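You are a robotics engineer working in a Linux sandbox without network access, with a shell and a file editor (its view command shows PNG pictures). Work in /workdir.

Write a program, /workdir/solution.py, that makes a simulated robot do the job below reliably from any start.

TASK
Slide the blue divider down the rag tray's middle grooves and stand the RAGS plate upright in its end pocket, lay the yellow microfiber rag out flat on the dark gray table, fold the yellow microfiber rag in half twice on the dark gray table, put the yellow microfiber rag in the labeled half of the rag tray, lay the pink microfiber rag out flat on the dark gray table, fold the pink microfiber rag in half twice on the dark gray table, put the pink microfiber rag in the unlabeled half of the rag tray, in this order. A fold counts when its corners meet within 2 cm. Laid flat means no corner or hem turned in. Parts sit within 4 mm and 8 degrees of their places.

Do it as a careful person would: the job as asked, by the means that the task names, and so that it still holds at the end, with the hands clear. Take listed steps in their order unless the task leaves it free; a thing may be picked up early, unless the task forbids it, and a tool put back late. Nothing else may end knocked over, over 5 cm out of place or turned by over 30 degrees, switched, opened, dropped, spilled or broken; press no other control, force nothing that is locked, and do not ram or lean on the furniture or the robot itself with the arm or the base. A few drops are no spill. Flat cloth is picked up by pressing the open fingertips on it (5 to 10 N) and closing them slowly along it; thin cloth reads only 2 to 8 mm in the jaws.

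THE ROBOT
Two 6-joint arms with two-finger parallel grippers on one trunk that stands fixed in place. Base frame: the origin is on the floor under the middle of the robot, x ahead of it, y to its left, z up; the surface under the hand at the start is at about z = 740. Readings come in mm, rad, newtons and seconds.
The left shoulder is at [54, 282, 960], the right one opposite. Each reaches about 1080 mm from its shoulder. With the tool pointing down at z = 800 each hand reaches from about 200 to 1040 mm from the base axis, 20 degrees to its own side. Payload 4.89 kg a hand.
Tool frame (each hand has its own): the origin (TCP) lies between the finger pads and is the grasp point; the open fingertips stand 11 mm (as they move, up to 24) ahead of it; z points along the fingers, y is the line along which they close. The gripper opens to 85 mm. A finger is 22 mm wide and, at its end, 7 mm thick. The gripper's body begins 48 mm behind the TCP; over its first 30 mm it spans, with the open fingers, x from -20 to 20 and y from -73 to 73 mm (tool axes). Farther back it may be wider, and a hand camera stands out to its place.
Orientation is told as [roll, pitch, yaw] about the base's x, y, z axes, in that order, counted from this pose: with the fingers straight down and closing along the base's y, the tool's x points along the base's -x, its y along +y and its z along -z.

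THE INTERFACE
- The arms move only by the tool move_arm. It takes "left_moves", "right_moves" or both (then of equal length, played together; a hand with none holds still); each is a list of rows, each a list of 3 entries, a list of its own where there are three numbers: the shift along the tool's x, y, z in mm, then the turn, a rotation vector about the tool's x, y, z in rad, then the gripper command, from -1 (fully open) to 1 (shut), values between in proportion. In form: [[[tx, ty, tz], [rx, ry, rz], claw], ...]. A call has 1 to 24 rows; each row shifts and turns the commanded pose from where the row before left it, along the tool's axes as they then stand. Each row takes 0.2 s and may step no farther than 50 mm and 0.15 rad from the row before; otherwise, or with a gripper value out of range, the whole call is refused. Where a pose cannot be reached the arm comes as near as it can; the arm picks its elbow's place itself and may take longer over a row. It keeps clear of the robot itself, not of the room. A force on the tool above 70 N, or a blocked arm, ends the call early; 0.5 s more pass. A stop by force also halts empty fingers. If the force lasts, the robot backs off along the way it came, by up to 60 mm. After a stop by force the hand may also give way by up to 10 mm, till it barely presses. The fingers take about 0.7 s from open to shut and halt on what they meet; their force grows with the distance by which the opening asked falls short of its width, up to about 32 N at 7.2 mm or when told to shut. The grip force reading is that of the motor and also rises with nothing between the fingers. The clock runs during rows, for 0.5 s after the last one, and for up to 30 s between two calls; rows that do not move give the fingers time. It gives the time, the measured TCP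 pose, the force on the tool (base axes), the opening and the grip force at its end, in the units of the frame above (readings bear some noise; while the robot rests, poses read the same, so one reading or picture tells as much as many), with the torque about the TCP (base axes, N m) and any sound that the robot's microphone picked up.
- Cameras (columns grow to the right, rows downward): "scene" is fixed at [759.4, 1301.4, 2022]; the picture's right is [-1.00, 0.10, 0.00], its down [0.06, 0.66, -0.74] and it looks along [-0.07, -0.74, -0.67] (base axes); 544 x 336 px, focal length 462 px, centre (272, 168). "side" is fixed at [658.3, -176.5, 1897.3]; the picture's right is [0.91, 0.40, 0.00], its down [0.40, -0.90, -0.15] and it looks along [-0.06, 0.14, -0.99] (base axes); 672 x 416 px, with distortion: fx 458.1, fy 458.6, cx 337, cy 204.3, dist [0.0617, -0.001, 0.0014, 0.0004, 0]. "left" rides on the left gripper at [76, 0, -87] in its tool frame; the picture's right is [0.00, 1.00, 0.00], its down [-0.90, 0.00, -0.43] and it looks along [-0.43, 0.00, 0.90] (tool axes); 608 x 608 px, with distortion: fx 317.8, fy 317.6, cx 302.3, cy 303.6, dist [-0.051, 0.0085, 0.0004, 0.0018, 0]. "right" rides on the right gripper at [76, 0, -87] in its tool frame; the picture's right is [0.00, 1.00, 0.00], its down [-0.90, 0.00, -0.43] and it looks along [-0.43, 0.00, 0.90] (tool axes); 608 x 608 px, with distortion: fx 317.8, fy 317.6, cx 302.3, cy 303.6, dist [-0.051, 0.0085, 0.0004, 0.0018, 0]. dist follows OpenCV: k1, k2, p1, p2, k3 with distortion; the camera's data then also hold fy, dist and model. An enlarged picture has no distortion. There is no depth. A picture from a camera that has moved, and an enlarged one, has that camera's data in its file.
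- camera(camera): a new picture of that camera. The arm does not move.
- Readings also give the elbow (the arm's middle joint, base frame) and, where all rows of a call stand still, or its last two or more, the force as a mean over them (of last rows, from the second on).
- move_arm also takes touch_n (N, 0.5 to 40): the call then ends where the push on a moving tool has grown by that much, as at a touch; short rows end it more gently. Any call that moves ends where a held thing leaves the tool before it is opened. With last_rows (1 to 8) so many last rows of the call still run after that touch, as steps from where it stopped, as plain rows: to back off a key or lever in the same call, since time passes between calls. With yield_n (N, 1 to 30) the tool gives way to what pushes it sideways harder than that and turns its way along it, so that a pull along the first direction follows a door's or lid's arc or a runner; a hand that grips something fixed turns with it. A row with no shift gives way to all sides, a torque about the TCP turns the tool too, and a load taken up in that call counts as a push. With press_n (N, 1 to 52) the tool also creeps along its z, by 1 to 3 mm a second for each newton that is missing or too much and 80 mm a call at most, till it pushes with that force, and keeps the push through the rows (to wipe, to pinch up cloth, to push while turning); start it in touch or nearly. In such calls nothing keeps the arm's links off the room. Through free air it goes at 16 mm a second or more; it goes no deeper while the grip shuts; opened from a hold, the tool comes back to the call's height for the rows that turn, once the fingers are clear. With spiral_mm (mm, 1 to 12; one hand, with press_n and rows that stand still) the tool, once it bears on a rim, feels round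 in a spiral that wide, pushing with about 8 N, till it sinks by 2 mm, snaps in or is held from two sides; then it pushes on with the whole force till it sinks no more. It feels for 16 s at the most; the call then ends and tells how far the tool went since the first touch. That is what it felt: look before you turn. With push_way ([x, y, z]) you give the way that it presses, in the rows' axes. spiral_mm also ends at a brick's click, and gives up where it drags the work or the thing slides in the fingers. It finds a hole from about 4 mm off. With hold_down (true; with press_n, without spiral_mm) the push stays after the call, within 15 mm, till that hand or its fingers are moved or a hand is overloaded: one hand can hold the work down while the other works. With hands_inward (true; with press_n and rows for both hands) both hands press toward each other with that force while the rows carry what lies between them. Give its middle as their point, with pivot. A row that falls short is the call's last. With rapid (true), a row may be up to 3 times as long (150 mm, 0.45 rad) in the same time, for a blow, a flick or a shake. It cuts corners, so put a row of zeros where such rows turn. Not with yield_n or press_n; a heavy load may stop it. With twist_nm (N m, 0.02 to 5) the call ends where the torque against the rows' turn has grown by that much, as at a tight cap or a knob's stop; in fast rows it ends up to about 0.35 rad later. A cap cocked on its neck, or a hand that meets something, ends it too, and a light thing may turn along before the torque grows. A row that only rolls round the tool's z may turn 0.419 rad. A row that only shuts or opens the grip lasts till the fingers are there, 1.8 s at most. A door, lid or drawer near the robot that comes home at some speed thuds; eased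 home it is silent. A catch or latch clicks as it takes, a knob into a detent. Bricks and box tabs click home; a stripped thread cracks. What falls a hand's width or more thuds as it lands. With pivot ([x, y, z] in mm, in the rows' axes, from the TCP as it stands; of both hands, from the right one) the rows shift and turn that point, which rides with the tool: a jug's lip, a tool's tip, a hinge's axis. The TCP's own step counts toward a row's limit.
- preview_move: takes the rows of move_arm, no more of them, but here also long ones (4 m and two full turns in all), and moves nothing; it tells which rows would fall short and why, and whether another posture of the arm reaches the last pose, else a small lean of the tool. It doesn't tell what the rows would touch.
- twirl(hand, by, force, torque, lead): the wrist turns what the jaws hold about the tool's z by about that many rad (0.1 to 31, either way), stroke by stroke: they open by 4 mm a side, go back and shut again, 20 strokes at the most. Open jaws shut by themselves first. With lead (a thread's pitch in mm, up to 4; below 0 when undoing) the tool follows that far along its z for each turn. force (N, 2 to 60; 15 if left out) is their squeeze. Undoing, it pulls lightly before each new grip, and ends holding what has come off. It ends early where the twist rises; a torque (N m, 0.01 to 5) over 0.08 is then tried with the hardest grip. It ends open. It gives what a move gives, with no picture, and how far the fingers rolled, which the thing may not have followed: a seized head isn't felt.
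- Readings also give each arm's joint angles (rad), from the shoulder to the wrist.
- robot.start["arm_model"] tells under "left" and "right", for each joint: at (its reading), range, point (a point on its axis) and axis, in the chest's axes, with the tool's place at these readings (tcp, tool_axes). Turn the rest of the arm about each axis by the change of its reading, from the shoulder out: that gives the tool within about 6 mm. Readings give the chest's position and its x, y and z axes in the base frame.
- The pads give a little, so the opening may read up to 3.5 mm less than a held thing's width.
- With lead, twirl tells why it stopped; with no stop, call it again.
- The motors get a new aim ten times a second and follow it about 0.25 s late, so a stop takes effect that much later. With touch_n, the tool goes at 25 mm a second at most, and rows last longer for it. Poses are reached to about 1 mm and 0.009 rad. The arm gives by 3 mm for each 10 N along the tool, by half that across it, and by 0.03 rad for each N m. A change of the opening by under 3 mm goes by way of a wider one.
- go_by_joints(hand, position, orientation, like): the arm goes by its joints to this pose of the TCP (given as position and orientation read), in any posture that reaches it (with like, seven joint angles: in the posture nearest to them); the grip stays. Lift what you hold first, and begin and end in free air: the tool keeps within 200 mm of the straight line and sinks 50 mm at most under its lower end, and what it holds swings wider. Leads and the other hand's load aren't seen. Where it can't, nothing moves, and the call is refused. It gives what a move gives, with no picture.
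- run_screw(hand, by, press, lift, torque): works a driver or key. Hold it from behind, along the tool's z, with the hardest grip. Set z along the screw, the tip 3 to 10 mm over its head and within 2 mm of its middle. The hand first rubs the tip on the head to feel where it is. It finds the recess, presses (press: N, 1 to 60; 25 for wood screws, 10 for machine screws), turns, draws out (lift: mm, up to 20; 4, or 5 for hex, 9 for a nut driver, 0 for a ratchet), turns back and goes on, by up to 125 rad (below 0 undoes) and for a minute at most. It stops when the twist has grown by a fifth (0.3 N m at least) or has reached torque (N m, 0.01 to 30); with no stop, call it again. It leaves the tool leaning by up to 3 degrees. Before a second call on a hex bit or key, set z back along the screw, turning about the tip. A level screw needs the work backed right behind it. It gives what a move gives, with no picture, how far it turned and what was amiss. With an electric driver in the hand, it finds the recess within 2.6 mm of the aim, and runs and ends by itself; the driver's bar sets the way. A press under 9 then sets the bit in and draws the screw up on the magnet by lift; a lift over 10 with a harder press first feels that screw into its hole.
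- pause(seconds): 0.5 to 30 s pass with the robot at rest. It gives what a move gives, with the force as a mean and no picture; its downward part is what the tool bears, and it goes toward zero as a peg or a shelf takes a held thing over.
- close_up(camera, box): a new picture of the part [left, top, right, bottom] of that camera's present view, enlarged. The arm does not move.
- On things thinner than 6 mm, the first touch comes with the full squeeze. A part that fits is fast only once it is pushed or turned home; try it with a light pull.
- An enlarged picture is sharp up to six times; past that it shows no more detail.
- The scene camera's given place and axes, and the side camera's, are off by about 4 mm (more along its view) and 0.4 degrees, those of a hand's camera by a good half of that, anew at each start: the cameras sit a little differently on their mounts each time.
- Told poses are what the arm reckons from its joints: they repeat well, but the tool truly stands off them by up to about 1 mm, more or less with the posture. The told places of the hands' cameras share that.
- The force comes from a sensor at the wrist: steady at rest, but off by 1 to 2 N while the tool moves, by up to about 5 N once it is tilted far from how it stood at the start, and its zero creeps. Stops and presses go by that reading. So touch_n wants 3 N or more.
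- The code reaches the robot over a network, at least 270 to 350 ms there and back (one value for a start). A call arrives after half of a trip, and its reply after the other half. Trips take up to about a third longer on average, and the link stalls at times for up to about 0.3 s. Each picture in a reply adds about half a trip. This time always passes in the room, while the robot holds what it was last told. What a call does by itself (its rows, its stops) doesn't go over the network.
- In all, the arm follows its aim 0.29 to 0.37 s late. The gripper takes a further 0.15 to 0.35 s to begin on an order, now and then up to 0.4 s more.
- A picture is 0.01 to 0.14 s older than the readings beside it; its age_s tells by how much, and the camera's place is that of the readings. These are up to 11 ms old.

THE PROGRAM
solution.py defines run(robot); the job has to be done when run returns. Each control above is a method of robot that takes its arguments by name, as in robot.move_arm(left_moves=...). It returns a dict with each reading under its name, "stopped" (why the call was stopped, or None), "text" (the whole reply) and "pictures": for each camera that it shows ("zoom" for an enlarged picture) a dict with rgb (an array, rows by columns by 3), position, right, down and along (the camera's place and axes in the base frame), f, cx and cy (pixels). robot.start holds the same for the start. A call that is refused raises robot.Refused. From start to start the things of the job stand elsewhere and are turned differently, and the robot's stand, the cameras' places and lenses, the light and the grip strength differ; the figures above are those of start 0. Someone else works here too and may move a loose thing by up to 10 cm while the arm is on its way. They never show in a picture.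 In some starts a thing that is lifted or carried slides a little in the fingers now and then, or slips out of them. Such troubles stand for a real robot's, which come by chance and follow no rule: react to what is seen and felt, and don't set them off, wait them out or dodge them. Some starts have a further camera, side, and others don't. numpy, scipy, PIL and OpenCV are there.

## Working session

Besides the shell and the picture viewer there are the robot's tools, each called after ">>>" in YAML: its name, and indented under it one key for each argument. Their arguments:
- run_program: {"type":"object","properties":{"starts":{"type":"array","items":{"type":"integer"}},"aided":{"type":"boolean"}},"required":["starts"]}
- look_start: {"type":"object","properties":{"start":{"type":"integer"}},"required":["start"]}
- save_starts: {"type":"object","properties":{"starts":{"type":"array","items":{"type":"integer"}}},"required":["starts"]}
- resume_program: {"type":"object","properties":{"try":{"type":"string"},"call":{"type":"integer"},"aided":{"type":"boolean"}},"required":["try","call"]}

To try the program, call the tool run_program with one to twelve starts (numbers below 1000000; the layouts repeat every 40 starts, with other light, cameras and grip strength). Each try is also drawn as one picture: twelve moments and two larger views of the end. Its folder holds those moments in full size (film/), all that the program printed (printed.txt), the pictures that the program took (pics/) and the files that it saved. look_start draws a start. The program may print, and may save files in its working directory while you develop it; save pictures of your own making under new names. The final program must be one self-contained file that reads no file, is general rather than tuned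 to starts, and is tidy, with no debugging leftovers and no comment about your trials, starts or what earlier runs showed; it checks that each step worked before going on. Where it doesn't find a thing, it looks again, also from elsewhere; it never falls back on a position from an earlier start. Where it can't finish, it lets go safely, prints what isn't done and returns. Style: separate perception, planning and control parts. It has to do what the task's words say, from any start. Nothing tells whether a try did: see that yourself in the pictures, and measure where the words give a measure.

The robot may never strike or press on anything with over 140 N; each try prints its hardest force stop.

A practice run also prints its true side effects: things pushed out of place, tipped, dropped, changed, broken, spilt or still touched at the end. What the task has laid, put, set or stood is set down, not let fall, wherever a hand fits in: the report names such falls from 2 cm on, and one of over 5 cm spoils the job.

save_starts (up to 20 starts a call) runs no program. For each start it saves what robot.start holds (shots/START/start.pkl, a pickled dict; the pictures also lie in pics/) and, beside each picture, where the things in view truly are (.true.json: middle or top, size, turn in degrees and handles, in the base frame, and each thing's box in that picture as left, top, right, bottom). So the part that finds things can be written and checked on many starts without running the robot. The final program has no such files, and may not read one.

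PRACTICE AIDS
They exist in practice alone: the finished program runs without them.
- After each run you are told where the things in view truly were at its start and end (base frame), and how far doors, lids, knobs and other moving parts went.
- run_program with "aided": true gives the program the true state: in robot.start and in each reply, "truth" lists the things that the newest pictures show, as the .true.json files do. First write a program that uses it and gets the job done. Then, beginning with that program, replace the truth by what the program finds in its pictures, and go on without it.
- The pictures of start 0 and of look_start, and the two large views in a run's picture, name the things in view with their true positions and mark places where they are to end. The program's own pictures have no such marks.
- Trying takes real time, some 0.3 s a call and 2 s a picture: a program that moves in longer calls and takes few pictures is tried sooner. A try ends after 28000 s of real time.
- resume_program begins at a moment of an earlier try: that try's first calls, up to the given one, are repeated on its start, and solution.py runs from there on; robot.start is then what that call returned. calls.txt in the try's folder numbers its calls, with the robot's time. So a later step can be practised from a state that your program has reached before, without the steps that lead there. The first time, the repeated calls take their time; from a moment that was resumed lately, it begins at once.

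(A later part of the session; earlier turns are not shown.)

```bash
cd /workdir && cat src/e_arms.py src/f1_cloth_ctl.py; cat dev/t_b.py | head -3; tail -12 solution.py
```

```text
# ---------------------------------------------------------------- control: the arms

class Arms:
    """Plays paths of poses on the robot and keeps its newest readings."""

    def __init__(self, robot):
        self.robot = robot
        self.reading = robot.start
        self.asked = {h: 0.0 if self.width(h) < 12 else min(85.0, self.width(h)) for h in HANDS}

    def width(self, hand):
        return self.reading[hand + "_gripper_width"]

    def force(self, hand):
        return np.array(self.reading[hand + "_ft_force"])

    def pose(self, hand):
        axes = Rotation.from_euler("xyz", self.reading[hand + "_orientation"]).as_matrix() @ TOOL_DOWN
        point = np.array(self.reading[hand + "_position"], float)
        return unwound(hand, Pose(point, *yaw_and_lean(axes), self.asked[hand]))

    def aim(self, hand):
        """The commanded pose: the measured one, less what the arm gives to a load."""
        pose, force = self.pose(hand), self.force(hand)
        if norm(force) < 4:
            return pose
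        return pose.but(point=pose.point - pose.axes @ ([0.15, 0.15, 0.3] * (force @ pose.axes)))

    def aims(self):
        return {h: self.aim(h) for h in HANDS}

    @staticmethod
    def _rows(hands, poses):
        return {h + "_moves": [
            [((b[h].point - a[h].point) @ a[h].axes).tolist(),
             Rotation.from_matrix(a[h].axes.T @ b[h].axes).as_rotvec().tolist(),
             float(np.clip(1 - b[h].opening / 42.5, -1, 1))] for a, b in zip(poses, poses[1:])] for h in hands}

    def move(self, paths, speed=220, **options):
        """Plays the paths. Returns None if they were played to their ends, else what ended them."""
        rapid = {"rapid": True} if speed > 240 else {}
        starts = self.aims()
        poses = [starts, *steps(starts, paths, speed / 5, 0.33 if rapid else 0.135)]
        for first in range(0, len(poses) - 1, 24):
            part = poses[first:first + 25]
            self.reading = self.robot.move_arm(**self._rows(paths, part), **rapid, **options)
            why = self.reading["stopped"] or "".join(re.findall(r".*out of reach.*", self.reading["text"]))
            row = re.search(r"row (\d+)", why)
            last = part[min(int(row[1]), len(part) - 1)] if row else part[-1]
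            self.asked.update({h: last[h].opening for h in paths})
            dev.moved(self, paths, len(part) - 1, why, options)  #dev
            if why:
                return why
        return None

    def allows(self, paths):
        """Whether the robot itself sees these paths as free of its own body and its joints' ends."""
        starts = self.aims()
        poses = [starts, *steps(starts, paths, 600, 1.5)]
        reply = self.robot.preview_move(**self._rows(paths, poses[:25]))
        return "fall short" not in reply["text"]

    def look(self, camera, box=None):
        if box is None:
            return Picture(self.robot.camera(camera=camera)["pictures"][camera])
        return Picture(self.robot.close_up(camera=camera, box=[int(round(b)) for b in box])["pictures"]["zoom"])

    def must(self, paths, **options):
        why = self.move(paths, **options)
        if why:
            raise Trouble(why)

    def rise(self, hands, by):
        """Lifts empty hands off what they touch."""
        goals = {h: [self.aim(h).raised(by)] for h in hands}
        if "left the tool" in (self.move(goals) or ""):
            self.move(goals)

    def go(self, goals):
        """Takes the hands to their goals through free air; a hand with no goal goes to rest."""
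        starts = self.aims()
        for paths in ways_through_air(starts, {h: goals.get(h) or rest_pose(h) for h in HANDS}):
            if passable(starts, paths):
                return self.must(paths, speed=420)
        raise Trouble("no clear way for the arms")


# ---------------------------------------------------------------- control: cloth

def each(things, pick):
    return {h: pick(thing) for h, thing in things.items()}


class ClothWork:
    """The hands' work on one rag."""

    def __init__(self, arms, scene, colour, middle):
        self.arms, self.scene, self.colour, self.middle = arms, scene, colour, middle

    def view(self):
        """Looks at the rag from right above, wherever it has got to."""
        for _ in range(3):
            over = self.middle
            self.arms.go({"left": viewpoint("left", at_height(over + [5, 0], TABLE_Z), 305)})
            wide = self.arms.look("left")
            outline = rag_outline(wide, self.colour, over, 400, 2.0)
            if outline is None:
                raise Trouble("rag lost")
            self.middle = (outline.min(0) + outline.max(0)) / 2
            if norm(self.middle - over) < 75:
                break
        margin = outline + 22 * unit(outline - self.middle)
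        view = RagView(self.arms.look("left", wide.box_round(at_height(margin, TABLE_Z))), self.colour, self.middle)
        dev.keep(dev.caller() + '_' + self.colour[0].upper(), self.colour)  #dev
        return view

    def holds(self, hands):
        return all(self.arms.width(h) > 0.8 for h in hands)

    def check_hold(self, hands):
        if not self.holds(hands):
            raise Trouble("the fingers hold nothing")

    def rub(self, paths, speed=130):
        """Sets fingertips on the rag and moves it along with them."""
        arms = self.arms
        arms.go(each(paths, lambda p: p[0].raised(70)))
        arms.must(each(paths, lambda p: p[:1]))
        arms.must(each(paths, lambda p: [p[0].but(rows=5)]), press_n=6)
        sunk = {h: arms.aim(h).point[2] - path[0].point[2] for h, path in paths.items()}
        arms.move({h: [pose.raised(sunk[h]) for pose in path[1:]] for h, path in paths.items()}, speed=speed, press_n=6)
        arms.rise(paths, 70)

    def slide(self, start, goal, swing, line):
        """Shifts and turns the rag with open fingertips pressed on it. Wide turns are made well within the table."""
        places = start, self.scene.spot if abs(swing) > 0.35 else start, goal
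        path = next(filter(None, (slide_path("left", places, swing, turned(line, slew))
                                  for slew in (0, 0.8, -0.8, 1.6))), None)
        if path is None:
            raise Trouble("the rag is out of reach")
        self.rub({"left": path})
        self.middle = goal + turned(self.middle - start, swing)

    def to_edge(self, view, way, locate, target):
        """Slides the rag till the end that now faces this way juts out over the table's edge, round the target.

        locate(view, way) tells the way in which that end truly faces, and its corners. Returns the last view."""
        for _ in range(5):
            way, ends = locate(view, way)
            middle, swing = ends.mean(0), wrap(np.pi - heading(way))
            dev.note('to_edge', ends - target, round(swing, 2))  #dev
            if abs(middle[0] - target[0]) < 5 and np.ptp(ends[:, 0]) < 18 and abs(middle[1] - target[1]) < 25 and abs(swing) < 0.2:
                return view
            start = middle - way * min(125, (middle - view.middle) @ way)
            narrow = norm(ends[0] - ends[-1]) < 200
            self.slide(start, target + turned(start - middle, swing), swing, way if narrow else across(way))
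            view, way = self.view(), turned(way, swing)
        raise Trouble("the rag does not come to the table's edge")

    def side_to_edge(self, view, way):
        """Slides the side that faces this way out over the table's edge. Returns its corners and the far ones."""
        lengths = side_lengths(view.frame(way))[[0, 2], None]

        def locate(seen, way):
            frame = seen.frame(way)
            ways = unit(frame[[0, 3]] - frame[[1, 2]])
            return unit(ways.sum(0)), frame[[1, 2]] + ways * lengths

        view = self.to_edge(view, way, locate, np.array([self.scene.table.front - OVERHANG, self.scene.spot[1]]))
        return locate(view, -AHEAD)[1], view.frame()[[1, 2]], view

    def pinch(self, pinches):
        arms = self.arms
        arms.go(each(pinches, lambda p: p.pose(70)))
        arms.must(each(pinches, lambda p: [p.pose(6)]))
        arms.must(each(pinches, lambda p: [p.pose(6, rows=4), *(p.pose(6, s) for s in np.linspace(0, 1, 7)[1:])]),
                  press_n=9)
        self.check_hold(pinches)

    def plan(self, grips, then):
        clamps = plan_clamps(grips, self.scene.blocks, then)
        if clamps is None:
            raise Trouble("the rag's end is out of reach")
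        dev.note('clamps', *[np.round([*c.tips, *c[1:]], 2).tolist() for c in clamps.values()])  #dev
        return clamps

    def clamp(self, clamps, layers):
        paths = each(clamps, lambda c: c.path(layers))
        self.arms.go(each(paths, lambda p: p[0]))
        self.arms.must(each(paths, lambda p: p[1:]), speed=150)
        self.check_hold(clamps)

    def stretch(self):
        """Draws the hands apart till the hanging rag is taut. Returns each hand's y, eased off a little."""
        arms, y = self.arms, self.scene.spot[1]
        arms.move({h: [pose.but(point=pose.point + [0, y + SIDE[h] * 150 - pose.tips[1], 0], rows=12)]
                   for h, pose in arms.aims().items()}, touch_n=4)
        dev.note('span', round(arms.pose("left").tips[1] - arms.pose("right").tips[1]))  #dev
        return {h: arms.pose(h).tips[1] - SIDE[h] * 4 for h in HANDS}

    def spread(self, corners):
        """Clamps two corners that jut out over the table's edge, lets the rag hang and draws it onto the table."""
        arms, scene, front = self.arms, self.scene, self.scene.table.front
        grips = {h: (np.array([front + 3, y - SIDE[h] * GRIP_INSET]), OVERHANG + 3) for h, y in corners.items()}
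        clamps = self.plan(grips, lambda hand, clamp: clamped_spread(clamp, front, clamp.tips[1]))
        self.clamp(clamps, 1)
        arms.must({h: c.lift(120)[:2] + clamped_spread(c, front, c.tips[1] - SIDE[h] * 6)[0][:1]
                   for h, c in clamps.items()})
        paths = {h: clamped_spread(clamps[h], front, at) for h, at in self.stretch().items()}
        arms.must(each(paths, lambda p: p[0][1:]), speed=180)
        self.middle = np.array([front + 155, scene.spot[1]])
        arms.move(each(paths, lambda p: p[1]), speed=150)

    def brush(self, view):
        """Turns back the corner of which most is missing."""
        frame = view.frame()
        missing = view.missing(frame)
        corner = frame[np.argmax(missing)]
        hand, path = plan_brush(corner, unit(frame.mean(0) - corner), 2 * missing.max() + 28, self.scene.blocks)
        self.arms.go({hand: path[0]})
        self.arms.must({hand: path[1:]}, speed=80)

    def lay_flat(self):
        """Turns the rag's best side to the robot, draws it straight and spreads the rag from it, till it is flat."""
        scene, front, y = self.scene, self.scene.table.front, self.scene.spot[1]
        brushes = 0
        for step in range(16):
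            view = self.view()
            if view.is_flat():
                return view
            if brushes and view.is_square():
                self.brush(view)
                brushes -= 1
                continue
            side = best_side(view, -AHEAD, 0.8 if step else 0.3)
            swing, middle = wrap(np.pi - heading(side.outward)), side.first.point + side.chord / 2
            ready = side.bulge < 25 and abs(swing) < 0.3 and norm(middle - [front + 30, y]) < 90
            paths = abs(swing) < 0.7 and plan_draw(side, front - OVERHANG if ready else front + 25, y, scene.blocks)
            dev.note('draw', round(side.trust, 2), len(side.points), side.chord, round(side.bulge), round(swing, 2), ready, bool(paths))  #dev
            if not paths:
                self.slide(view.centroid, scene.spot + [60, 0], swing, side.outward)
                continue
            self.rub(paths, 100)
            self.middle = np.array([front + 160, y])
            if ready:
                self.spread({h: path[-1].tips[1] + SIDE[h] * DRAW_OFFSET[1] for h, path in paths.items()})
                brushes = 2
        raise Trouble("the rag does not come to lie flat")

    def fold(self, view, way, layers):
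        """Folds the end that faces this way onto the other end. Returns the view after it."""
        arms, front = self.arms, self.scene.table.front
        near, far, view = self.side_to_edge(view, way)
        inset = GRIP_INSET / norm(far[1] - far[0])
        shares = {"right": inset, "left": 1 - inset} if layers == 1 else {"right" if front < 470 else "left": 0.5}
        grips, ends = {}, {}
        for hand, share in shares.items():
            hem, goal = (right + (left - right) * share for right, left in (near, far))
            along = unit(goal - hem)
            bite = (front + 3 - hem[0]) / along[0]
            grips[hand] = hem + along * bite, bite
            ends[hand] = goal - along * (bite + dev.opt.get('excess', (0, 4, 18))[layers])
        clamps = self.plan(grips, lambda hand, clamp: fold_paths(clamp, ends[hand], layers))
        paths = {h: fold_paths(clamp, ends[h], layers) for h, clamp in clamps.items()}
        self.clamp(clamps, layers)
        arms.must(each(paths, lambda p: p[0]), speed=110)
        self.check_hold(clamps)
        arms.move(each(paths, lambda p: p[1]), speed=150)
        self.middle = (near.mean(0) + 3 * far.mean(0)) / 4
        view = self.view()
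        dev.note('folded', side_lengths(view.frame()), view.missing(view.frame()))  #dev
        return view

    def stow(self, view, way, half):
        """Takes the folded rag by the corner that faces this way and lays it in this half of the tray."""
        arms, scene, front = self.arms, self.scene, self.scene.table.front

        def diagonal(seen, way):
            near, _, far, _ = seen.frame(turned(way, -np.pi / 4))
            return far, near - far

        length = norm(diagonal(view, way)[1])

        def locate(seen, way):
            far, along = diagonal(seen, way)
            return unit(along), (far + unit(along) * length)[None]

        view = self.to_edge(view, way, locate, np.array([front - 34, min(scene.spot[1], 100)]))
        way, (corner,) = locate(view, -AHEAD)
        bite = (front + 3 - corner[0]) / -way[0]
        middle = scene.half_middle(half)
        for way in sorted(direction(scene.tray.angle + np.pi / 4 + np.arange(4) * np.pi / 2), key=lambda w: w[0]):
            clamps = plan_clamps({"right": (corner + AHEAD * bite, bite)}, (),
                                 lambda hand, clamp: stow_paths(hand, clamp, middle, way, length))
            if clamps:
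                break
        else:
            raise Trouble("the tray is out of reach")
        carry, lay, leave = stow_paths("right", clamps["right"], middle, way, length)
        self.clamp(clamps, 4)
        arms.must({"right": carry}, speed=150)
        self.check_hold(["right"])
        arms.must({"right": lay}, speed=90)
        arms.move({"right": leave})
        arms.go({"right": viewpoint("right", at_height(middle + [5, 0], TABLE_Z), 265)})
        arms.look("right", [150, 50, 450, 350])
        dev.keep('tray_' + self.colour[0].upper(), self.colour)  #dev
def run(robot):
    A,S,WW=prefix(robot); W=WW['pink' if dev.var%2 else 'yellow']; C=W.colour[0].upper()
    try:
def away(W):
    v=W.view(); A=W.arms; p=plan_pinch('left',v.centroid,v.centroid,0.,80); W.pinch({'left':p}); t=W.scene.table
    A.must({'left':[p.pose(260,1),held_at('left',[t.front+150,t.left+230],260,0.)]}); A.move({'left':[held_at('left',[t.front+150,t.left+230],200,0.,opening=85,rows=5)]})
def run(robot):
    A,S,WW=prefix(robot); W=WW['pink' if dev.var%2 else 'yellow']; C=W.colour[0].upper()
    try:
        park(WW['pink'])
        if dev.var%2: away(WW['yellow'])
        v=W.lay_flat(); dev.result('flat',dev.corners(W.colour)[:,2]-740,A.reading['clock'])
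        v=W.fold(v,-AHEAD,1); dev.seen['fold1']=dev.seen['fold_'+C]; v=W.fold(v,LEFT,2); W.stow(v,unit([1,1]),'unlabeled' if dev.var%2 else 'labeled')
    except Trouble as e: dev.note('TROUBLE',e); dev.result('TROUBLE',e)
    report()
```

>>> run_program:
  starts: [1,2,3,4,6,7,41,42,43,44,46,49]
  aided: true

```text
start 1: the program ran to its end; ended at 69 s after 36 calls; force stops 0; side effects: yellow rag is still touched; picture: runs/037_start1/film.png
truly, at the start (base frame, mm): rag tray middle [753.0, -412.0, 765.0], turned -83.0 degrees; tray divider middle [877.0, -129.0, 775.0], turned -71.0 degrees; label plate middle [836.0, -143.0, 775.0], turned -71.0 degrees; yellow microfiber rag middle [533.0, 157.0, 759.0], its own corners [[533.0, 233.0, 741.0], [498.0, 135.0, 743.0], [546.0, 9.0, 741.0], [589.0, 225.0, 743.0]], 30% lying open; dark gray table top [700.0, -105.0, 740.0], turned -90.0 degrees; labeled half of the rag tray top [662.0, -423.0, 743.0], turned -83.0 degrees; pink microfiber rag middle [757.0, 266.0, 761.0], its own corners [[822.0, 342.0, 741.0], [768.0, 272.0, 741.0], [840.0, 173.0, 741.0], [665.0, 192.0, 745.0]], 26% lying open; unlabeled half of the rag tray top [853.0, -400.0, 743.0], turned -83.0 degrees
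truly, at the end (base frame, mm): rag tray middle [753.0, -412.0, 765.0], turned -83.0 degrees; tray divider middle [877.0, -129.0, 775.0], turned -71.0 degrees; label plate middle [836.0, -143.0, 775.0], turned -71.0 degrees; yellow microfiber rag middle [548.0, 5.0, 748.0], its own corners [[598.0, -123.0, 741.0], [708.0, 67.0, 753.0], [426.0, 119.0, 741.0], [384.0, -74.0, 767.0]], 69% lying open; dark gray table top [700.0, -105.0, 740.0], turned -90.0 degrees; labeled half of the rag tray top [662.0, -423.0, 743.0], turned -83.0 degrees; pink microfiber rag middle [903.0, 268.0, 753.0], its own corners [[952.0, 345.0, 741.0], [921.0, 264.0, 741.0], [945.0, 138.0, 741.0], [802.0, 192.0, 745.0]], 27% lying open; unlabeled half of the rag tray top [853.0, -400.0, 743.0], turned -83.0 degrees

start 2: the program ran to its end; ended at 196 s after 85 calls; force stops 0; side effects: none; picture: runs/037_start2/film.png
truly, at the start (base frame, mm): rag tray middle [715.0, -385.0, 765.0], turned -33.0 degrees; tray divider middle [869.0, -21.0, 775.0], turned -83.0 degrees; label plate middle [825.0, -26.0, 775.0], turned -83.0 degrees; yellow microfiber rag middle [539.0, 327.0, 760.0], its own corners [[536.0, 416.0, 741.0], [493.0, 324.0, 741.0], [516.0, 176.0, 741.0], [589.0, 387.0, 742.0]], 30% lying open; dark gray table top [700.0, -5.0, 740.0], turned -90.0 degrees; labeled half of the rag tray top [665.0, -462.0, 743.0], turned -33.0 degrees; pink microfiber rag middle [835.0, 343.0, 762.0], its own corners [[784.0, 451.0, 741.0], [821.0, 342.0, 741.0], [956.0, 310.0, 745.0], [775.0, 317.0, 741.0]], 24% lying open; unlabeled half of the rag tray top [769.0, -300.0, 743.0], turned -33.0 degrees
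truly, at the end (base frame, mm): rag tray middle [715.0, -385.0, 765.0], turned -33.0 degrees; tray divider middle [869.0, -21.0, 775.0], turned -83.0 degrees; label plate middle [825.0, -26.0, 775.0], turned -83.0 degrees; yellow microfiber rag middle [645.0, -468.0, 748.0], its own corners [[541.0, -492.0, 751.0], [560.0, -490.0, 753.0], [561.0, -487.0, 757.0], [551.0, -492.0, 747.0]], 28% lying open; dark gray table top [700.0, -5.0, 740.0], turned -90.0 degrees; labeled half of the rag tray top [665.0, -462.0, 743.0], turned -33.0 degrees; pink microfiber rag middle [835.0, 343.0, 762.0], its own corners [[784.0, 451.0, 741.0], [821.0, 342.0, 741.0], [956.0, 310.0, 745.0], [775.0, 317.0, 741.0]], 24% lying open; unlabeled half of the rag tray top [769.0, -300.0, 743.0], turned -33.0 degrees

start 3: the program ran to its end; ended at 209 s after 90 calls; force stops 0; side effects: none; picture: runs/037_start3/film.png
truly, at the start (base frame, mm): rag tray middle [766.0, -413.0, 765.0], turned 83.0 degrees; tray divider middle [908.0, -7.0, 775.0], turned -86.0 degrees; label plate middle [864.0, -10.0, 775.0], turned -86.0 degrees; yellow microfiber rag middle [617.0, 240.0, 758.0], its own corners [[654.0, 318.0, 741.0], [562.0, 261.0, 741.0], [574.0, 95.0, 741.0], [688.0, 288.0, 741.0]], 31% lying open; dark gray table top [800.0, -55.0, 740.0], turned -90.0 degrees; labeled half of the rag tray top [856.0, -424.0, 743.0], turned 83.0 degrees; pink microfiber rag middle [847.0, 234.0, 764.0], its own corners [[825.0, 339.0, 741.0], [861.0, 236.0, 741.0], [950.0, 196.0, 741.0], [761.0, 220.0, 741.0]], 23% lying open; unlabeled half of the rag tray top [666.0, -400.0, 743.0], turned 83.0 degrees; divider holder middle [886.0, -8.0, 754.0], turned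 -86.0 degrees
truly, at the end (base frame, mm): rag tray middle [766.0, -413.0, 765.0], turned 83.0 degrees; tray divider middle [908.0, -7.0, 775.0], turned -86.0 degrees; label plate middle [864.0, -10.0, 775.0], turned -86.0 degrees; yellow microfiber rag middle [842.0, -433.0, 748.0], its own corners [[760.0, -494.0, 748.0], [783.0, -493.0, 752.0], [774.0, -493.0, 757.0], [763.0, -495.0, 745.0]], 26% lying open; dark gray table top [800.0, -55.0, 740.0], turned -90.0 degrees; labeled half of the rag tray top [856.0, -424.0, 743.0], turned 83.0 degrees; pink microfiber rag middle [979.0, 246.0, 755.0], its own corners [[932.0, 367.0, 741.0], [975.0, 250.0, 741.0], [1082.0, 205.0, 741.0], [881.0, 219.0, 742.0]], 28% lying open; unlabeled half of the rag tray top [666.0, -400.0, 743.0], turned 83.0 degrees

start 4: the program ran to its end; ended at 225 s after 105 calls; force stops 0; side effects: none; picture: runs/037_start4/film.png
truly, at the start (base frame, mm): rag tray middle [746.0, -334.0, 765.0], turned 108.0 degrees; tray divider middle [850.0, -38.0, 775.0], turned -55.0 degrees; label plate middle [814.0, -63.0, 775.0], turned -55.0 degrees; yellow microfiber rag middle [589.0, 303.0, 757.0], its own corners [[563.0, 397.0, 741.0], [544.0, 294.0, 741.0], [637.0, 156.0, 741.0], [626.0, 370.0, 743.0]], 33% lying open; dark gray table top [750.0, -5.0, 740.0], turned -90.0 degrees; labeled half of the rag tray top [833.0, -306.0, 743.0], turned 108.0 degrees; pink microfiber rag middle [841.0, 272.0, 763.0], its own corners [[866.0, 374.0, 741.0], [850.0, 279.0, 741.0], [960.0, 200.0, 741.0], [782.0, 244.0, 741.0]], 29% lying open; unlabeled half of the rag tray top [651.0, -366.0, 743.0], turned 108.0 degrees; divider holder middle [832.0, -50.0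, 754.0], turned -55.0 degrees
truly, at the end (base frame, mm): rag tray middle [746.0, -334.0, 765.0], turned 108.0 degrees; tray divider middle [850.0, -38.0, 775.0], turned -55.0 degrees; label plate middle [814.0, -63.0, 775.0], turned -55.0 degrees; yellow microfiber rag middle [812.0, -296.0, 748.0], its own corners [[724.0, -254.0, 761.0], [732.0, -253.0, 757.0], [728.0, -262.0, 757.0], [721.0, -258.0, 757.0]], 27% lying open; dark gray table top [750.0, -5.0, 740.0], turned -90.0 degrees; labeled half of the rag tray top [833.0, -306.0, 743.0], turned 108.0 degrees; pink microfiber rag middle [905.0, 275.0, 754.0], its own corners [[936.0, 377.0, 741.0], [922.0, 278.0, 741.0], [1021.0, 181.0, 741.0], [812.0, 243.0, 741.0]], 36% lying open; unlabeled half of the rag tray top [651.0, -366.0, 743.0], turned 108.0 degrees; divider holder middle [832.0, -50.0, 754.0], turned -55.0 degrees

start 6: the program ran to its end; ended at 213 s after 98 calls; force stops 0; side effects: none; picture: runs/037_start6/film.png
truly, at the start (base frame, mm): rag tray middle [792.0, -442.0, 765.0], turned -18.0 degrees; tray divider middle [850.0, -96.0, 775.0], turned -122.0 degrees; label plate middle [813.0, -73.0, 775.0], turned -122.0 degrees; yellow microfiber rag middle [725.0, 274.0, 767.0], its own corners [[769.0, 344.0, 741.0], [685.0, 264.0, 746.0], [668.0, 153.0, 741.0], [768.0, 310.0, 741.0]], 26% lying open; dark gray table top [850.0, -55.0, 740.0], turned -90.0 degrees; labeled half of the rag tray top [764.0, -529.0, 743.0], turned -18.0 degrees; pink microfiber rag middle [923.0, 236.0, 764.0], its own corners [[948.0, 333.0, 741.0], [936.0, 232.0, 741.0], [1002.0, 152.0, 741.0], [837.0, 180.0, 743.0]], 23% lying open; unlabeled half of the rag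 tray top [822.0, -346.0, 743.0], turned -18.0 degrees; divider holder middle [832.0, -84.0, 754.0], turned -122.0 degrees
truly, at the end (base frame, mm): rag tray middle [792.0, -442.0, 765.0], turned -18.0 degrees; tray divider middle [850.0, -96.0, 775.0], turned -122.0 degrees; label plate middle [813.0, -73.0, 775.0], turned -122.0 degrees; yellow microfiber rag middle [751.0, -539.0, 748.0], its own corners [[664.0, -584.0, 756.0], [665.0, -580.0, 756.0], [669.0, -584.0, 757.0], [674.0, -587.0, 745.0]], 27% lying open; dark gray table top [850.0, -55.0, 740.0], turned -90.0 degrees; labeled half of the rag tray top [764.0, -529.0, 743.0], turned -18.0 degrees; pink microfiber rag middle [1041.0, 239.0, 754.0], its own corners [[1014.0, 324.0, 741.0], [1057.0, 232.0, 741.0], [1117.0, 143.0, 741.0], [952.0, 184.0, 742.0]], 24% lying open; unlabeled half of the rag tray top [822.0, -346.0, 743.0], turned -18.0 degrees

start 7: the program ran to its end; ended at 71 s after 34 calls; force stops 0; side effects: none; picture: runs/037_start7/film.png
truly, at the start (base frame, mm): rag tray middle [670.0, -326.0, 765.0], turned -56.0 degrees; tray divider middle [763.0, -8.0, 775.0], turned -95.0 degrees; label plate middle [720.0, -4.0, 775.0], turned -95.0 degrees; yellow microfiber rag middle [534.0, 355.0, 759.0], its own corners [[542.0, 440.0, 741.0], [491.0, 356.0, 741.0], [503.0, 211.0, 741.0], [614.0, 416.0, 743.0]], 32% lying open; dark gray table top [650.0, 45.0, 740.0], turned -90.0 degrees; labeled half of the rag tray top [594.0, -377.0, 743.0], turned -56.0 degrees; pink microfiber rag middle [739.0, 392.0, 760.0], its own corners [[748.0, 521.0, 741.0], [730.0, 417.0, 741.0], [839.0, 326.0, 767.0], [669.0, 376.0, 741.0]], 28% lying open; unlabeled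 half of the rag tray top [753.0, -270.0, 743.0], turned -56.0 degrees; divider holder middle [741.0, -6.0, 754.0], turned -95.0 degrees
truly, at the end (base frame, mm): rag tray middle [670.0, -326.0, 765.0], turned -56.0 degrees; tray divider middle [763.0, -8.0, 775.0], turned -95.0 degrees; label plate middle [720.0, -4.0, 775.0], turned -95.0 degrees; yellow microfiber rag middle [472.0, 278.0, 741.0], its own corners [[615.0, 133.0, 754.0], [613.0, 419.0, 741.0], [331.0, 421.0, 719.0], [332.0, 136.0, 722.0]], 94% lying open; dark gray table top [650.0, 45.0, 740.0], turned -90.0 degrees; labeled half of the rag tray top [594.0, -377.0, 743.0], turned -56.0 degrees; pink microfiber rag middle [818.0, 390.0, 751.0], its own corners [[828.0, 530.0, 741.0], [804.0, 414.0, 741.0], [916.0, 318.0, 751.0], [724.0, 332.0, 742.0]], 30% lying open; unlabeled half of the rag tray top [753.0, -270.0, 743.0], turned -56.0 degrees; divider holder middle [741.0, -6.0, 754.0], turned -95.0 degrees

start 41: the program ran to its end; ended at 236 s after 99 calls; force stops 0; side effects: none; picture: runs/037_start41/film.png
truly, at the start (base frame, mm): rag tray middle [753.0, -412.0, 765.0], turned -83.0 degrees; tray divider middle [877.0, -129.0, 775.0], turned -71.0 degrees; label plate middle [836.0, -143.0, 775.0], turned -71.0 degrees; yellow microfiber rag middle [533.0, 157.0, 759.0], its own corners [[533.0, 233.0, 741.0], [498.0, 135.0, 743.0], [546.0, 9.0, 741.0], [589.0, 225.0, 743.0]], 30% lying open; dark gray table top [700.0, -105.0, 740.0], turned -90.0 degrees; labeled half of the rag tray top [662.0, -423.0, 743.0], turned -83.0 degrees; pink microfiber rag middle [757.0, 266.0, 761.0], its own corners [[822.0, 342.0, 741.0], [768.0, 272.0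, 741.0], [840.0, 173.0, 741.0], [665.0, 192.0, 745.0]], 26% lying open; unlabeled half of the rag tray top [853.0, -400.0, 743.0], turned -83.0 degrees; divider holder middle [857.0, -136.0, 754.0], turned -71.0 degrees
truly, at the end (base frame, mm): rag tray middle [753.0, -412.0, 765.0], turned -83.0 degrees; tray divider middle [877.0, -129.0, 775.0], turned -71.0 degrees; label plate middle [836.0, -143.0, 775.0], turned -71.0 degrees; yellow microfiber rag middle [573.0, 739.0, 757.0], its own corners [[530.0, 767.0, 741.0], [531.0, 752.0, 741.0], [598.0, 662.0, 741.0], [682.0, 787.0, 741.0]], 27% lying open; dark gray table top [700.0, -105.0, 740.0], turned -90.0 degrees; labeled half of the rag tray top [662.0, -423.0, 743.0], turned -83.0 degrees; pink microfiber rag middle [842.0, -391.0, 748.0], its own corners [[770.0, -330.0, 750.0], [762.0, -329.0, 750.0], [760.0, -329.0, 745.0], [771.0, -345.0, 754.0]], 27% lying open; unlabeled half of the rag tray top [853.0, -399.0, 743.0], turned -83.0 degrees; divider holder middle [857.0, -136.0, 754.0], turned -71.0 degrees

start 42: the program ran to its end; ended at 250 s after 108 calls; force stops 0; side effects: none; picture: runs/037_start42/film.png
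truly, at the start (base frame, mm): rag tray middle [715.0, -385.0, 765.0], turned -33.0 degrees; tray divider middle [869.0, -21.0, 775.0], turned -83.0 degrees; label plate middle [825.0, -26.0, 775.0], turned -83.0 degrees; yellow microfiber rag middle [539.0, 327.0, 760.0], its own corners [[536.0, 416.0, 741.0], [493.0, 324.0, 741.0], [516.0, 176.0, 741.0], [589.0, 387.0, 742.0]], 30% lying open; dark gray table top [700.0, -5.0, 740.0], turned -90.0 degrees; labeled half of the rag tray top [665.0, -462.0, 743.0], turned -33.0 degrees; pink microfiber rag middle [835.0, 343.0, 762.0], its own corners [[784.0, 451.0, 741.0], [821.0, 342.0, 741.0], [956.0, 310.0, 745.0], [775.0, 317.0, 741.0]], 24% lying open; unlabeled half of the rag tray top [769.0, -300.0, 743.0], turned -33.0 degrees
truly, at the end (base frame, mm): rag tray middle [715.0, -385.0, 765.0], turned -33.0 degrees; tray divider middle [869.0, -21.0, 775.0], turned -83.0 degrees; label plate middle [825.0, -26.0, 775.0], turned -83.0 degrees; yellow microfiber rag middle [539.0, 840.0, 758.0], its own corners [[547.0, 906.0, 743.0], [536.0, 839.0, 741.0], [627.0, 797.0, 741.0], [628.0, 847.0, 741.0]], 24% lying open; dark gray table top [700.0, -5.0, 740.0], turned -90.0 degrees; labeled half of the rag tray top [665.0, -462.0, 743.0], turned -33.0 degrees; pink microfiber rag middle [752.0, -306.0, 748.0], its own corners [[664.0, -330.0, 751.0], [653.0, -330.0, 745.0], [654.0, -330.0, 747.0], [660.0, -328.0, 750.0]], 27% lying open; unlabeled half of the rag tray top [769.0, -300.0, 743.0], turned -33.0 degrees; divider holder middle [847.0, -24.0, 754.0], turned -83.0 degrees

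start 43: the program ran to its end; ended at 261 s after 108 calls; force stops 0; side effects: none; picture: runs/037_start43/film.png
truly, at the start (base frame, mm): rag tray middle [766.0, -413.0, 765.0], turned 83.0 degrees; tray divider middle [908.0, -7.0, 775.0], turned -86.0 degrees; label plate middle [864.0, -10.0, 775.0], turned -86.0 degrees; yellow microfiber rag middle [617.0, 240.0, 758.0], its own corners [[654.0, 318.0, 741.0], [562.0, 261.0, 741.0], [574.0, 95.0, 741.0], [688.0, 288.0, 741.0]], 31% lying open; dark gray table top [800.0, -55.0, 740.0], turned -90.0 degrees; labeled half of the rag tray top [856.0, -424.0, 743.0], turned 83.0 degrees; pink microfiber rag middle [847.0, 234.0, 764.0], its own corners [[825.0, 339.0, 741.0], [861.0, 236.0, 741.0], [950.0, 196.0, 741.0], [761.0, 220.0, 741.0]], 23% lying open; unlabeled half of the rag tray top [666.0, -400.0, 743.0], turned 83.0 degrees; divider holder middle [886.0, -8.0, 754.0], turned -86.0 degrees
truly, at the end (base frame, mm): rag tray middle [766.0, -413.0, 765.0], turned 83.0 degrees; tray divider middle [908.0, -7.0, 775.0], turned -86.0 degrees; label plate middle [864.0, -10.0, 775.0], turned -86.0 degrees; yellow microfiber rag middle [651.0, 788.0, 764.0], its own corners [[666.0, 818.0, 742.0], [621.0, 733.0, 766.0], [710.0, 737.0, 741.0], [723.0, 758.0, 741.0]], 19% lying open; dark gray table top [800.0, -55.0, 740.0], turned -90.0 degrees; labeled half of the rag tray top [856.0, -424.0, 743.0], turned 83.0 degrees; pink microfiber rag middle [656.0, -409.0, 749.0], its own corners [[586.0, -470.0, 753.0], [577.0, -476.0, 754.0], [574.0, -474.0, 745.0], [601.0, -477.0, 753.0]], 27% lying open; unlabeled half of the rag tray top [666.0, -400.0, 743.0], turned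 83.0 degrees

start 44: the program ran to its end; ended at 280 s after 132 calls; force stops 0; side effects: none; picture: runs/037_start44/film.png
truly, at the start (base frame, mm): rag tray middle [746.0, -334.0, 765.0], turned 108.0 degrees; tray divider middle [850.0, -38.0, 775.0], turned -55.0 degrees; label plate middle [814.0, -63.0, 775.0], turned -55.0 degrees; yellow microfiber rag middle [589.0, 303.0, 757.0], its own corners [[563.0, 397.0, 741.0], [544.0, 294.0, 741.0], [637.0, 156.0, 741.0], [626.0, 370.0, 743.0]], 33% lying open; dark gray table top [750.0, -5.0, 740.0], turned -90.0 degrees; labeled half of the rag tray top [833.0, -306.0, 743.0], turned 108.0 degrees; pink microfiber rag middle [841.0, 272.0, 763.0], its own corners [[866.0, 374.0, 741.0], [850.0, 279.0, 741.0], [960.0, 200.0, 741.0], [782.0, 244.0, 741.0]], 29% lying open; unlabeled half of the rag tray top [651.0, -366.0, 743.0], turned 108.0 degrees; divider holder middle [832.0, -50.0, 754.0], turned -55.0 degrees
truly, at the end (base frame, mm): rag tray middle [746.0, -334.0, 765.0], turned 108.0 degrees; tray divider middle [850.0, -38.0, 775.0], turned -55.0 degrees; label plate middle [814.0, -63.0, 775.0], turned -55.0 degrees; yellow microfiber rag middle [623.0, 844.0, 761.0], its own corners [[592.0, 901.0, 741.0], [570.0, 855.0, 742.0], [675.0, 806.0, 745.0], [682.0, 899.0, 743.0]], 25% lying open; dark gray table top [750.0, -5.0, 740.0], turned -90.0 degrees; labeled half of the rag tray top [833.0, -306.0, 743.0], turned 108.0 degrees; pink microfiber rag middle [640.0, -356.0, 748.0], its own corners [[548.0, -315.0, 746.0], [558.0, -328.0, 745.0], [558.0, -325.0, 755.0], [558.0, -324.0, 750.0]], 27% lying open; unlabeled half of the rag tray top [651.0, -366.0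, 743.0], turned 108.0 degrees; divider holder middle [832.0, -50.0, 754.0], turned -55.0 degrees

start 46: the program ran to its end; ended at 274 s after 138 calls; force stops 0; side effects: none; picture: runs/037_start46/film.png
truly, at the start (base frame, mm): rag tray middle [792.0, -442.0, 765.0], turned -18.0 degrees; tray divider middle [850.0, -96.0, 775.0], turned -122.0 degrees; label plate middle [813.0, -73.0, 775.0], turned -122.0 degrees; yellow microfiber rag middle [725.0, 274.0, 767.0], its own corners [[769.0, 344.0, 741.0], [685.0, 264.0, 746.0], [668.0, 153.0, 741.0], [768.0, 310.0, 741.0]], 26% lying open; dark gray table top [850.0, -55.0, 740.0], turned -90.0 degrees; labeled half of the rag tray top [764.0, -529.0, 743.0], turned -18.0 degrees; pink microfiber rag middle [923.0, 236.0, 764.0], its own corners [[948.0, 333.0, 741.0], [936.0, 232.0, 741.0], [1002.0, 152.0, 741.0], [837.0, 180.0, 743.0]], 23% lying open; unlabeled half of the rag tray top [822.0, -346.0, 743.0], turned -18.0 degrees; divider holder middle [832.0, -84.0, 754.0], turned -122.0 degrees
truly, at the end (base frame, mm): rag tray middle [792.0, -442.0, 765.0], turned -18.0 degrees; tray divider middle [850.0, -96.0, 775.0], turned -122.0 degrees; label plate middle [813.0, -73.0, 775.0], turned -122.0 degrees; yellow microfiber rag middle [697.0, 780.0, 761.0], its own corners [[706.0, 815.0, 741.0], [644.0, 769.0, 741.0], [677.0, 736.0, 741.0], [804.0, 808.0, 741.0]], 21% lying open; dark gray table top [850.0, -55.0, 740.0], turned -90.0 degrees; labeled half of the rag tray top [764.0, -529.0, 743.0], turned -18.0 degrees; pink microfiber rag middle [680.0, 192.0, 743.0], its own corners [[538.0, 260.0, 743.0], [827.0, 243.0, 756.0], [831.0, 254.0, 741.0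], [538.0, 260.0, 735.0]], 48% lying open; unlabeled half of the rag tray top [822.0, -346.0, 743.0], turned -18.0 degrees; divider holder middle [832.0, -84.0, 754.0], turned -122.0 degrees

start 49: the program ran to its end; ended at 217 s after 99 calls; force stops 0; side effects: none; picture: runs/037_start49/film.png
truly, at the start (base frame, mm): rag tray middle [669.0, -468.0, 765.0], turned -10.0 degrees; tray divider middle [738.0, -119.0, 775.0], turned -75.0 degrees; label plate middle [695.0, -131.0, 775.0], turned -75.0 degrees; yellow microfiber rag middle [529.0, 298.0, 756.0], its own corners [[520.0, 374.0, 741.0], [487.0, 282.0, 741.0], [580.0, 147.0, 741.0], [563.0, 379.0, 742.0]], 33% lying open; dark gray table top [650.0, -55.0, 740.0], turned -90.0 degrees; labeled half of the rag tray top [654.0, -558.0, 743.0], turned -10.0 degrees; pink microfiber rag middle [746.0, 198.0, 762.0], its own corners [[785.0, 298.0, 741.0], [743.0, 197.0, 741.0], [828.0, 130.0, 741.0], [640.0, 183.0, 743.0]], 26% lying open; unlabeled half of the rag tray top [685.0, -369.0, 743.0], turned -10.0 degrees; divider holder middle [717.0, -125.0, 754.0], turned -75.0 degrees
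truly, at the end (base frame, mm): rag tray middle [669.0, -468.0, 765.0], turned -10.0 degrees; tray divider middle [738.0, -119.0, 775.0], turned -75.0 degrees; label plate middle [695.0, -131.0, 775.0], turned -75.0 degrees; yellow microfiber rag middle [501.0, 798.0, 760.0], its own corners [[451.0, 819.0, 741.0], [447.0, 816.0, 750.0], [535.0, 736.0, 741.0], [553.0, 874.0, 742.0]], 22% lying open; dark gray table top [650.0, -55.0, 740.0], turned -90.0 degrees; labeled half of the rag tray top [654.0, -558.0, 743.0], turned -10.0 degrees; pink microfiber rag middle [675.0, -378.0, 749.0], its own corners [[599.0, -434.0, 755.0], [598.0, -438.0, 746.0], [590.0, -434.0, 745.0], [611.0, -436.0, 758.0]], 27% lying open; unlabeled half of the rag tray top [685.0, -369.0, 743.0], turned -10.0 degrees; divider holder middle [717.0, -125.0, 754.0], turned -75.0 degrees
```

```bash
cd /workdir && sort tmp/results.txt | cut -c1-330; cat dev/rows.py dev/lg.sh
```

```text
037_start1
037_start1 TROUBLE the fingers hold nothing
037_start2 flat [ 1. 17.  1.  2.] 77.8
037_start2 fold_Y [[8,13,-6],[-8,-13,-5],[-6,-3,22],[6,3,-10]] 35; fold1 [[6,-148,3],[1,145,0],[-3,149,-1],[-4,-146,-1]] 297; tray_Y [[-12,-2,-1],[7,0,1],[8,3,5],[-2,-2,-5]] 21;
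037_start3 flat [ 3. 18.  1.  1.] 94.3
037_start3 fold_Y [[9,8,-8],[-8,-12,-5],[-8,-2,22],[6,6,-10]] 35; fold1 [[-4,-147,1],[6,143,0],[4,148,-1],[-6,-145,-1]] 295; tray_Y [[-10,0,-2],[13,1,2],[4,1,6],[-7,-1,-6]] 23;
037_start4 flat [ 1. 15.  1.  1.] 97.9
037_start4 fold_Y [[4,1,2],[2,-7,2],[-4,4,1],[0,1,-6]] 12; fold1 [[-2,-144,6],[2,140,0],[2,146,-2],[-2,-140,-2]] 290; tray_Y [[-2,3,3],[6,4,-1],[2,-5,-1],[-5,-1,-1]] 12;
037_start41 flat [1. 1. 1. 1.] 115.0
037_start41 fold_P [[3,-3,0],[4,2,-1],[5,1,-4],[-11,0,4]] 17; fold1 [[0,146,0],[1,-144,2],[0,-148,-2],[-2,146,-2]] 294; tray_P [[4,3,0],[-4,4,0],[-6,4,-5],[5,-12,4]] 21;
037_start42 flat [1. 3. 1. 1.] 134.9
037_start42 fold_P [[-4,2,3],[2,-3,-3],[2,2,-2],[0,0,1]] 9; fold1 [[2,148,0],[-6,-146,0],[0,-146,0],[4,144,0]] 293; tray_P [[6,0,3],[-5,0,-3],[-4,0,-1],[2,2,2]] 12;
037_start43 flat [ 1.  1. 11.  1.] 127.2
037_start43 fold_P [[0,-2,2],[5,0,2],[10,-4,-5],[-16,6,2]] 28; fold1 [[-6,145,-4],[6,-139,12],[4,-147,-4],[-4,141,-4]] 292; tray_P [[2,4,2],[-8,-2,3],[-10,0,-6],[16,-3,2]] 28;
037_start44 flat [1. 1. 1. 1.] 137.3
037_start44 fold_P [[6,0,-2],[0,5,-4],[-3,-2,6],[-3,-3,0]] 12; fold1 [[-7,-146,-2],[-2,-140,-2],[5,148,-2],[4,140,6]] 294; tray_P [[-8,8,-3],[2,-5,-4],[2,-2,6],[2,-1,1]] 16;
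037_start46 TROUBLE the rag does not come to the table's edge
037_start46 flat [1. 1. 1. 1.] 170.5
037_start46 fold_P [[0,143,-1],[-5,-142,7],[5,-144,-3],[-1,144,-3]] 288; fold1 [[0,143,-1],[-5,-142,7],[5,-144,-3],[-1,144,-3]] 288;
037_start49 flat [3. 1. 1. 1.] 102.9
037_start49 fold_P [[2,0,4],[-2,1,-7],[10,-3,-9],[-10,2,11]] 29; fold1 [[2,136,-1],[2,-134,6],[0,-148,-2],[-6,146,-2]] 294; tray_P [[0,2,4],[-2,-2,-5],[-10,2,-6],[12,0,7]] 24;
037_start6 flat [1. 1. 1. 1.] 84.1
037_start6 fold_Y [[2,-3,0],[2,-1,1],[-4,1,2],[0,4,-2]] 7; fold1 [[-8,-147,0],[6,142,5],[4,149,-3],[-1,-144,-3]] 296; tray_Y [[-4,0,2],[-3,4,2],[1,0,4],[6,-3,-8]] 15;
037_start7
037_start7 TROUBLE the rag's end is out of reach
import sys,glob; sys.path.insert(0,'/workdir/dev'); from tv import *; from hv import draw
run,cols,half,skip=sys.argv[1],int(sys.argv[2]),int(sys.argv[3]),sys.argv[4]; ims=[];nm=[]
for s in sys.argv[5:]:
    fs=[f for f in sorted(glob.glob(f'/workdir/runs/{run}_start{s}/*.pkl')) if not any(k in f for k in skip.split(','))]
    if int(s)//40%2: fs=[f for f in fs if '_P' in f]
    fs=fs[:cols] if len(fs)<=cols else fs[:cols-2]+fs[-2:]
    for f in fs: ims.append(draw(f,half,half/135)); nm.append(f.split('start')[1][:-4])
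    for _ in range(cols-len(fs)): ims.append(ims[0]*0); nm.append('')
mont(ims,cols,'/workdir/v/a.png',1,nm)
#!/bin/bash
# short log: drop routine move lines that ended normally
grep -vE "^\[[0-9.]+ #[0-9]+\] (view|slide):[0-9]+ n=[0-9]+( press_n)? [lr] [^a-z]*w[0-9.]+( [lr] [^a-z]*w[0-9.]+)?$" "$1" | grep -v "slide.*left the tool" | cut -c1-${2:-200}
```

```bash
cd /workdir && python3 dev/rows.py 037 10 190 zzz 1 2 3 7 43 46 49 && bash dev/lg.sh runs/037_start1/log.txt 170 | tail -12; bash dev/lg.sh runs/037_start7/log.txt 170 | tail -8;  bash dev/lg.sh runs/037_start46/log.txt 170 | grep -E "to_edge|TOP|TROU" | tail -14
```

```text
TOP 1 04_layflat_Y 0.57 786 [[641,-94,741],[708,58,741],[476,110,741],[426,-89,744]] sides [215, 166, 237, 205] max 318
flat? [271.5 178.  265.7 219.2] [10.8  9.9 28.4  1.1] 0.597 0.7
draw 2.27 208 [ -49.9 -200. ] 6 0.24 True True
[54.0 #30] rub:914 n=7 l [506, 83, 841] F[-0.6, 0.9, 0.2] w0.0 r [463, -74, 840] F[0.5, 0.5, -0.3] w0.0
[55.4 #31] rub:915 n=2 l [506, 83, 771] F[-1.0, 0.6, 1.0] w0.0 r [465, -75, 770] F[1.1, 1.1, 0.3] w0.0
[57.3 #32] rub:916 n=5 press_n l [506, 84, 767] F[-0.1, -1.5, 5.1] w0.0 r [464, -75, 765] F[0.8, 0.5, 7.0] w0.0
[60.0 #33] rub:918 n=8 press_n l [413, 146, 764] F[0.9, -0.7, 2.6] w0.0 r [414, -66, 766] F[2.6, 0.9, 4.6] w0.0
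[61.4 #34] rub:919 n=2 l [412, 146, 833] F[-0.8, 1.1, -0.4] w0.0 r [413, -66, 833] F[-0.3, 1.4, -0.5] w0.0
clamps [403.0, 143.35, 25.0, -1.57, -0.25, 0.7, -0.2] [403.0, -63.35, 25.0, 1.57, 0.0, 0.7, -0.2]
[64.2 #35] clamp:976 n=8 l [387, 140, 805] F[-0.1, 3.3, -1.4] w84.0 r [387, -64, 806] F[1.5, -0.2, -1.0] w84.8
[68.9 #36] clamp:977 n=19 l [388, 138, 764] F[0.7, 3.0, -1.9] w0.0 r [387, -63, 763] F[1.8, -1.0, 0.6] w2.0
TROUBLE the fingers hold nothing
flat? [288.5 234.1 282.6 284.1] [3.1 5.4 3.6 6.7] 0.857 0.91
draw 3.47 276 [  -5.2 -274.1] 4 0.02 True True
[63.9 #30] rub:914 n=10 l [420, 394, 840] F[0.1, -0.6, -0.5] w0.0 r [410, 162, 838] F[-0.1, -0.5, 0.0] w0.0
[65.2 #31] rub:915 n=2 l [418, 392, 771] F[0.1, -1.1, 0.2] w0.0 r [411, 163, 771] F[-0.3, 0.1, 0.0] w0.0
[67.1 #32] rub:916 n=5 press_n l [419, 393, 766] F[0.3, -0.5, 1.7] w0.0 r [412, 162, 765] F[-0.1, 0.6, 2.8] w0.0
[69.0 #33] rub:918 n=5 press_n l [364, 400, 765] F[2.1, -1.2, 4.7] w0.0 r [365, 160, 765] F[1.5, -0.5, 6.8] w0.0
[71.1 #34] rub:919 n=2 l [364, 401, 834] F[0.5, -0.8, -1.3] w0.0 r [364, 160, 832] F[0.0, 0.1, -0.2] w0.0
TROUBLE the rag's end is out of reach
TOP 46 11_toedge_P 0.97 750 [[539,337,732],[543,47,737],[833,46,741],[830,332,741]] sides [291, 290, 290, 286] max 413
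to_edge [[   5.8 -145.8]
TOP 46 12_fold_P 0.5 755 [[829,333,743],[824,48,751],[834,46,741],[828,334,741]] sides [2, 285, 14, 288] max 288
to_edge [[148.6 147. ]
TOP 46 13_toedge_P 0.49 755 [[542,276,744],[826,237,755],[830,248,741],[542,275,738]] sides [6, 286, 18, 289] max 289
to_edge [[-15.1 -62.2]
TOP 46 14_toedge_P 0.49 756 [[536,267,743],[825,242,756],[829,252,741],[537,266,735]] sides [8, 290, 18, 292] max 293
to_edge [[-17.4 -70.3]
TOP 46 15_toedge_P 0.48 756 [[537,263,743],[826,242,756],[830,253,741],[537,263,735]] sides [8, 290, 19, 293] max 293
to_edge [[-16.6 -73.5]
TOP 46 16_toedge_P 0.48 756 [[538,262,743],[826,243,756],[830,253,741],[538,261,735]] sides [8, 288, 18, 292] max 292
to_edge [[-16.4 -73.7]
TOP 46 17_toedge_P 0.48 756 [[538,260,743],[827,243,756],[831,254,741],[538,260,735]] sides [8, 289, 19, 293] max 293
TROUBLE the rag does not come to the table's edge
```

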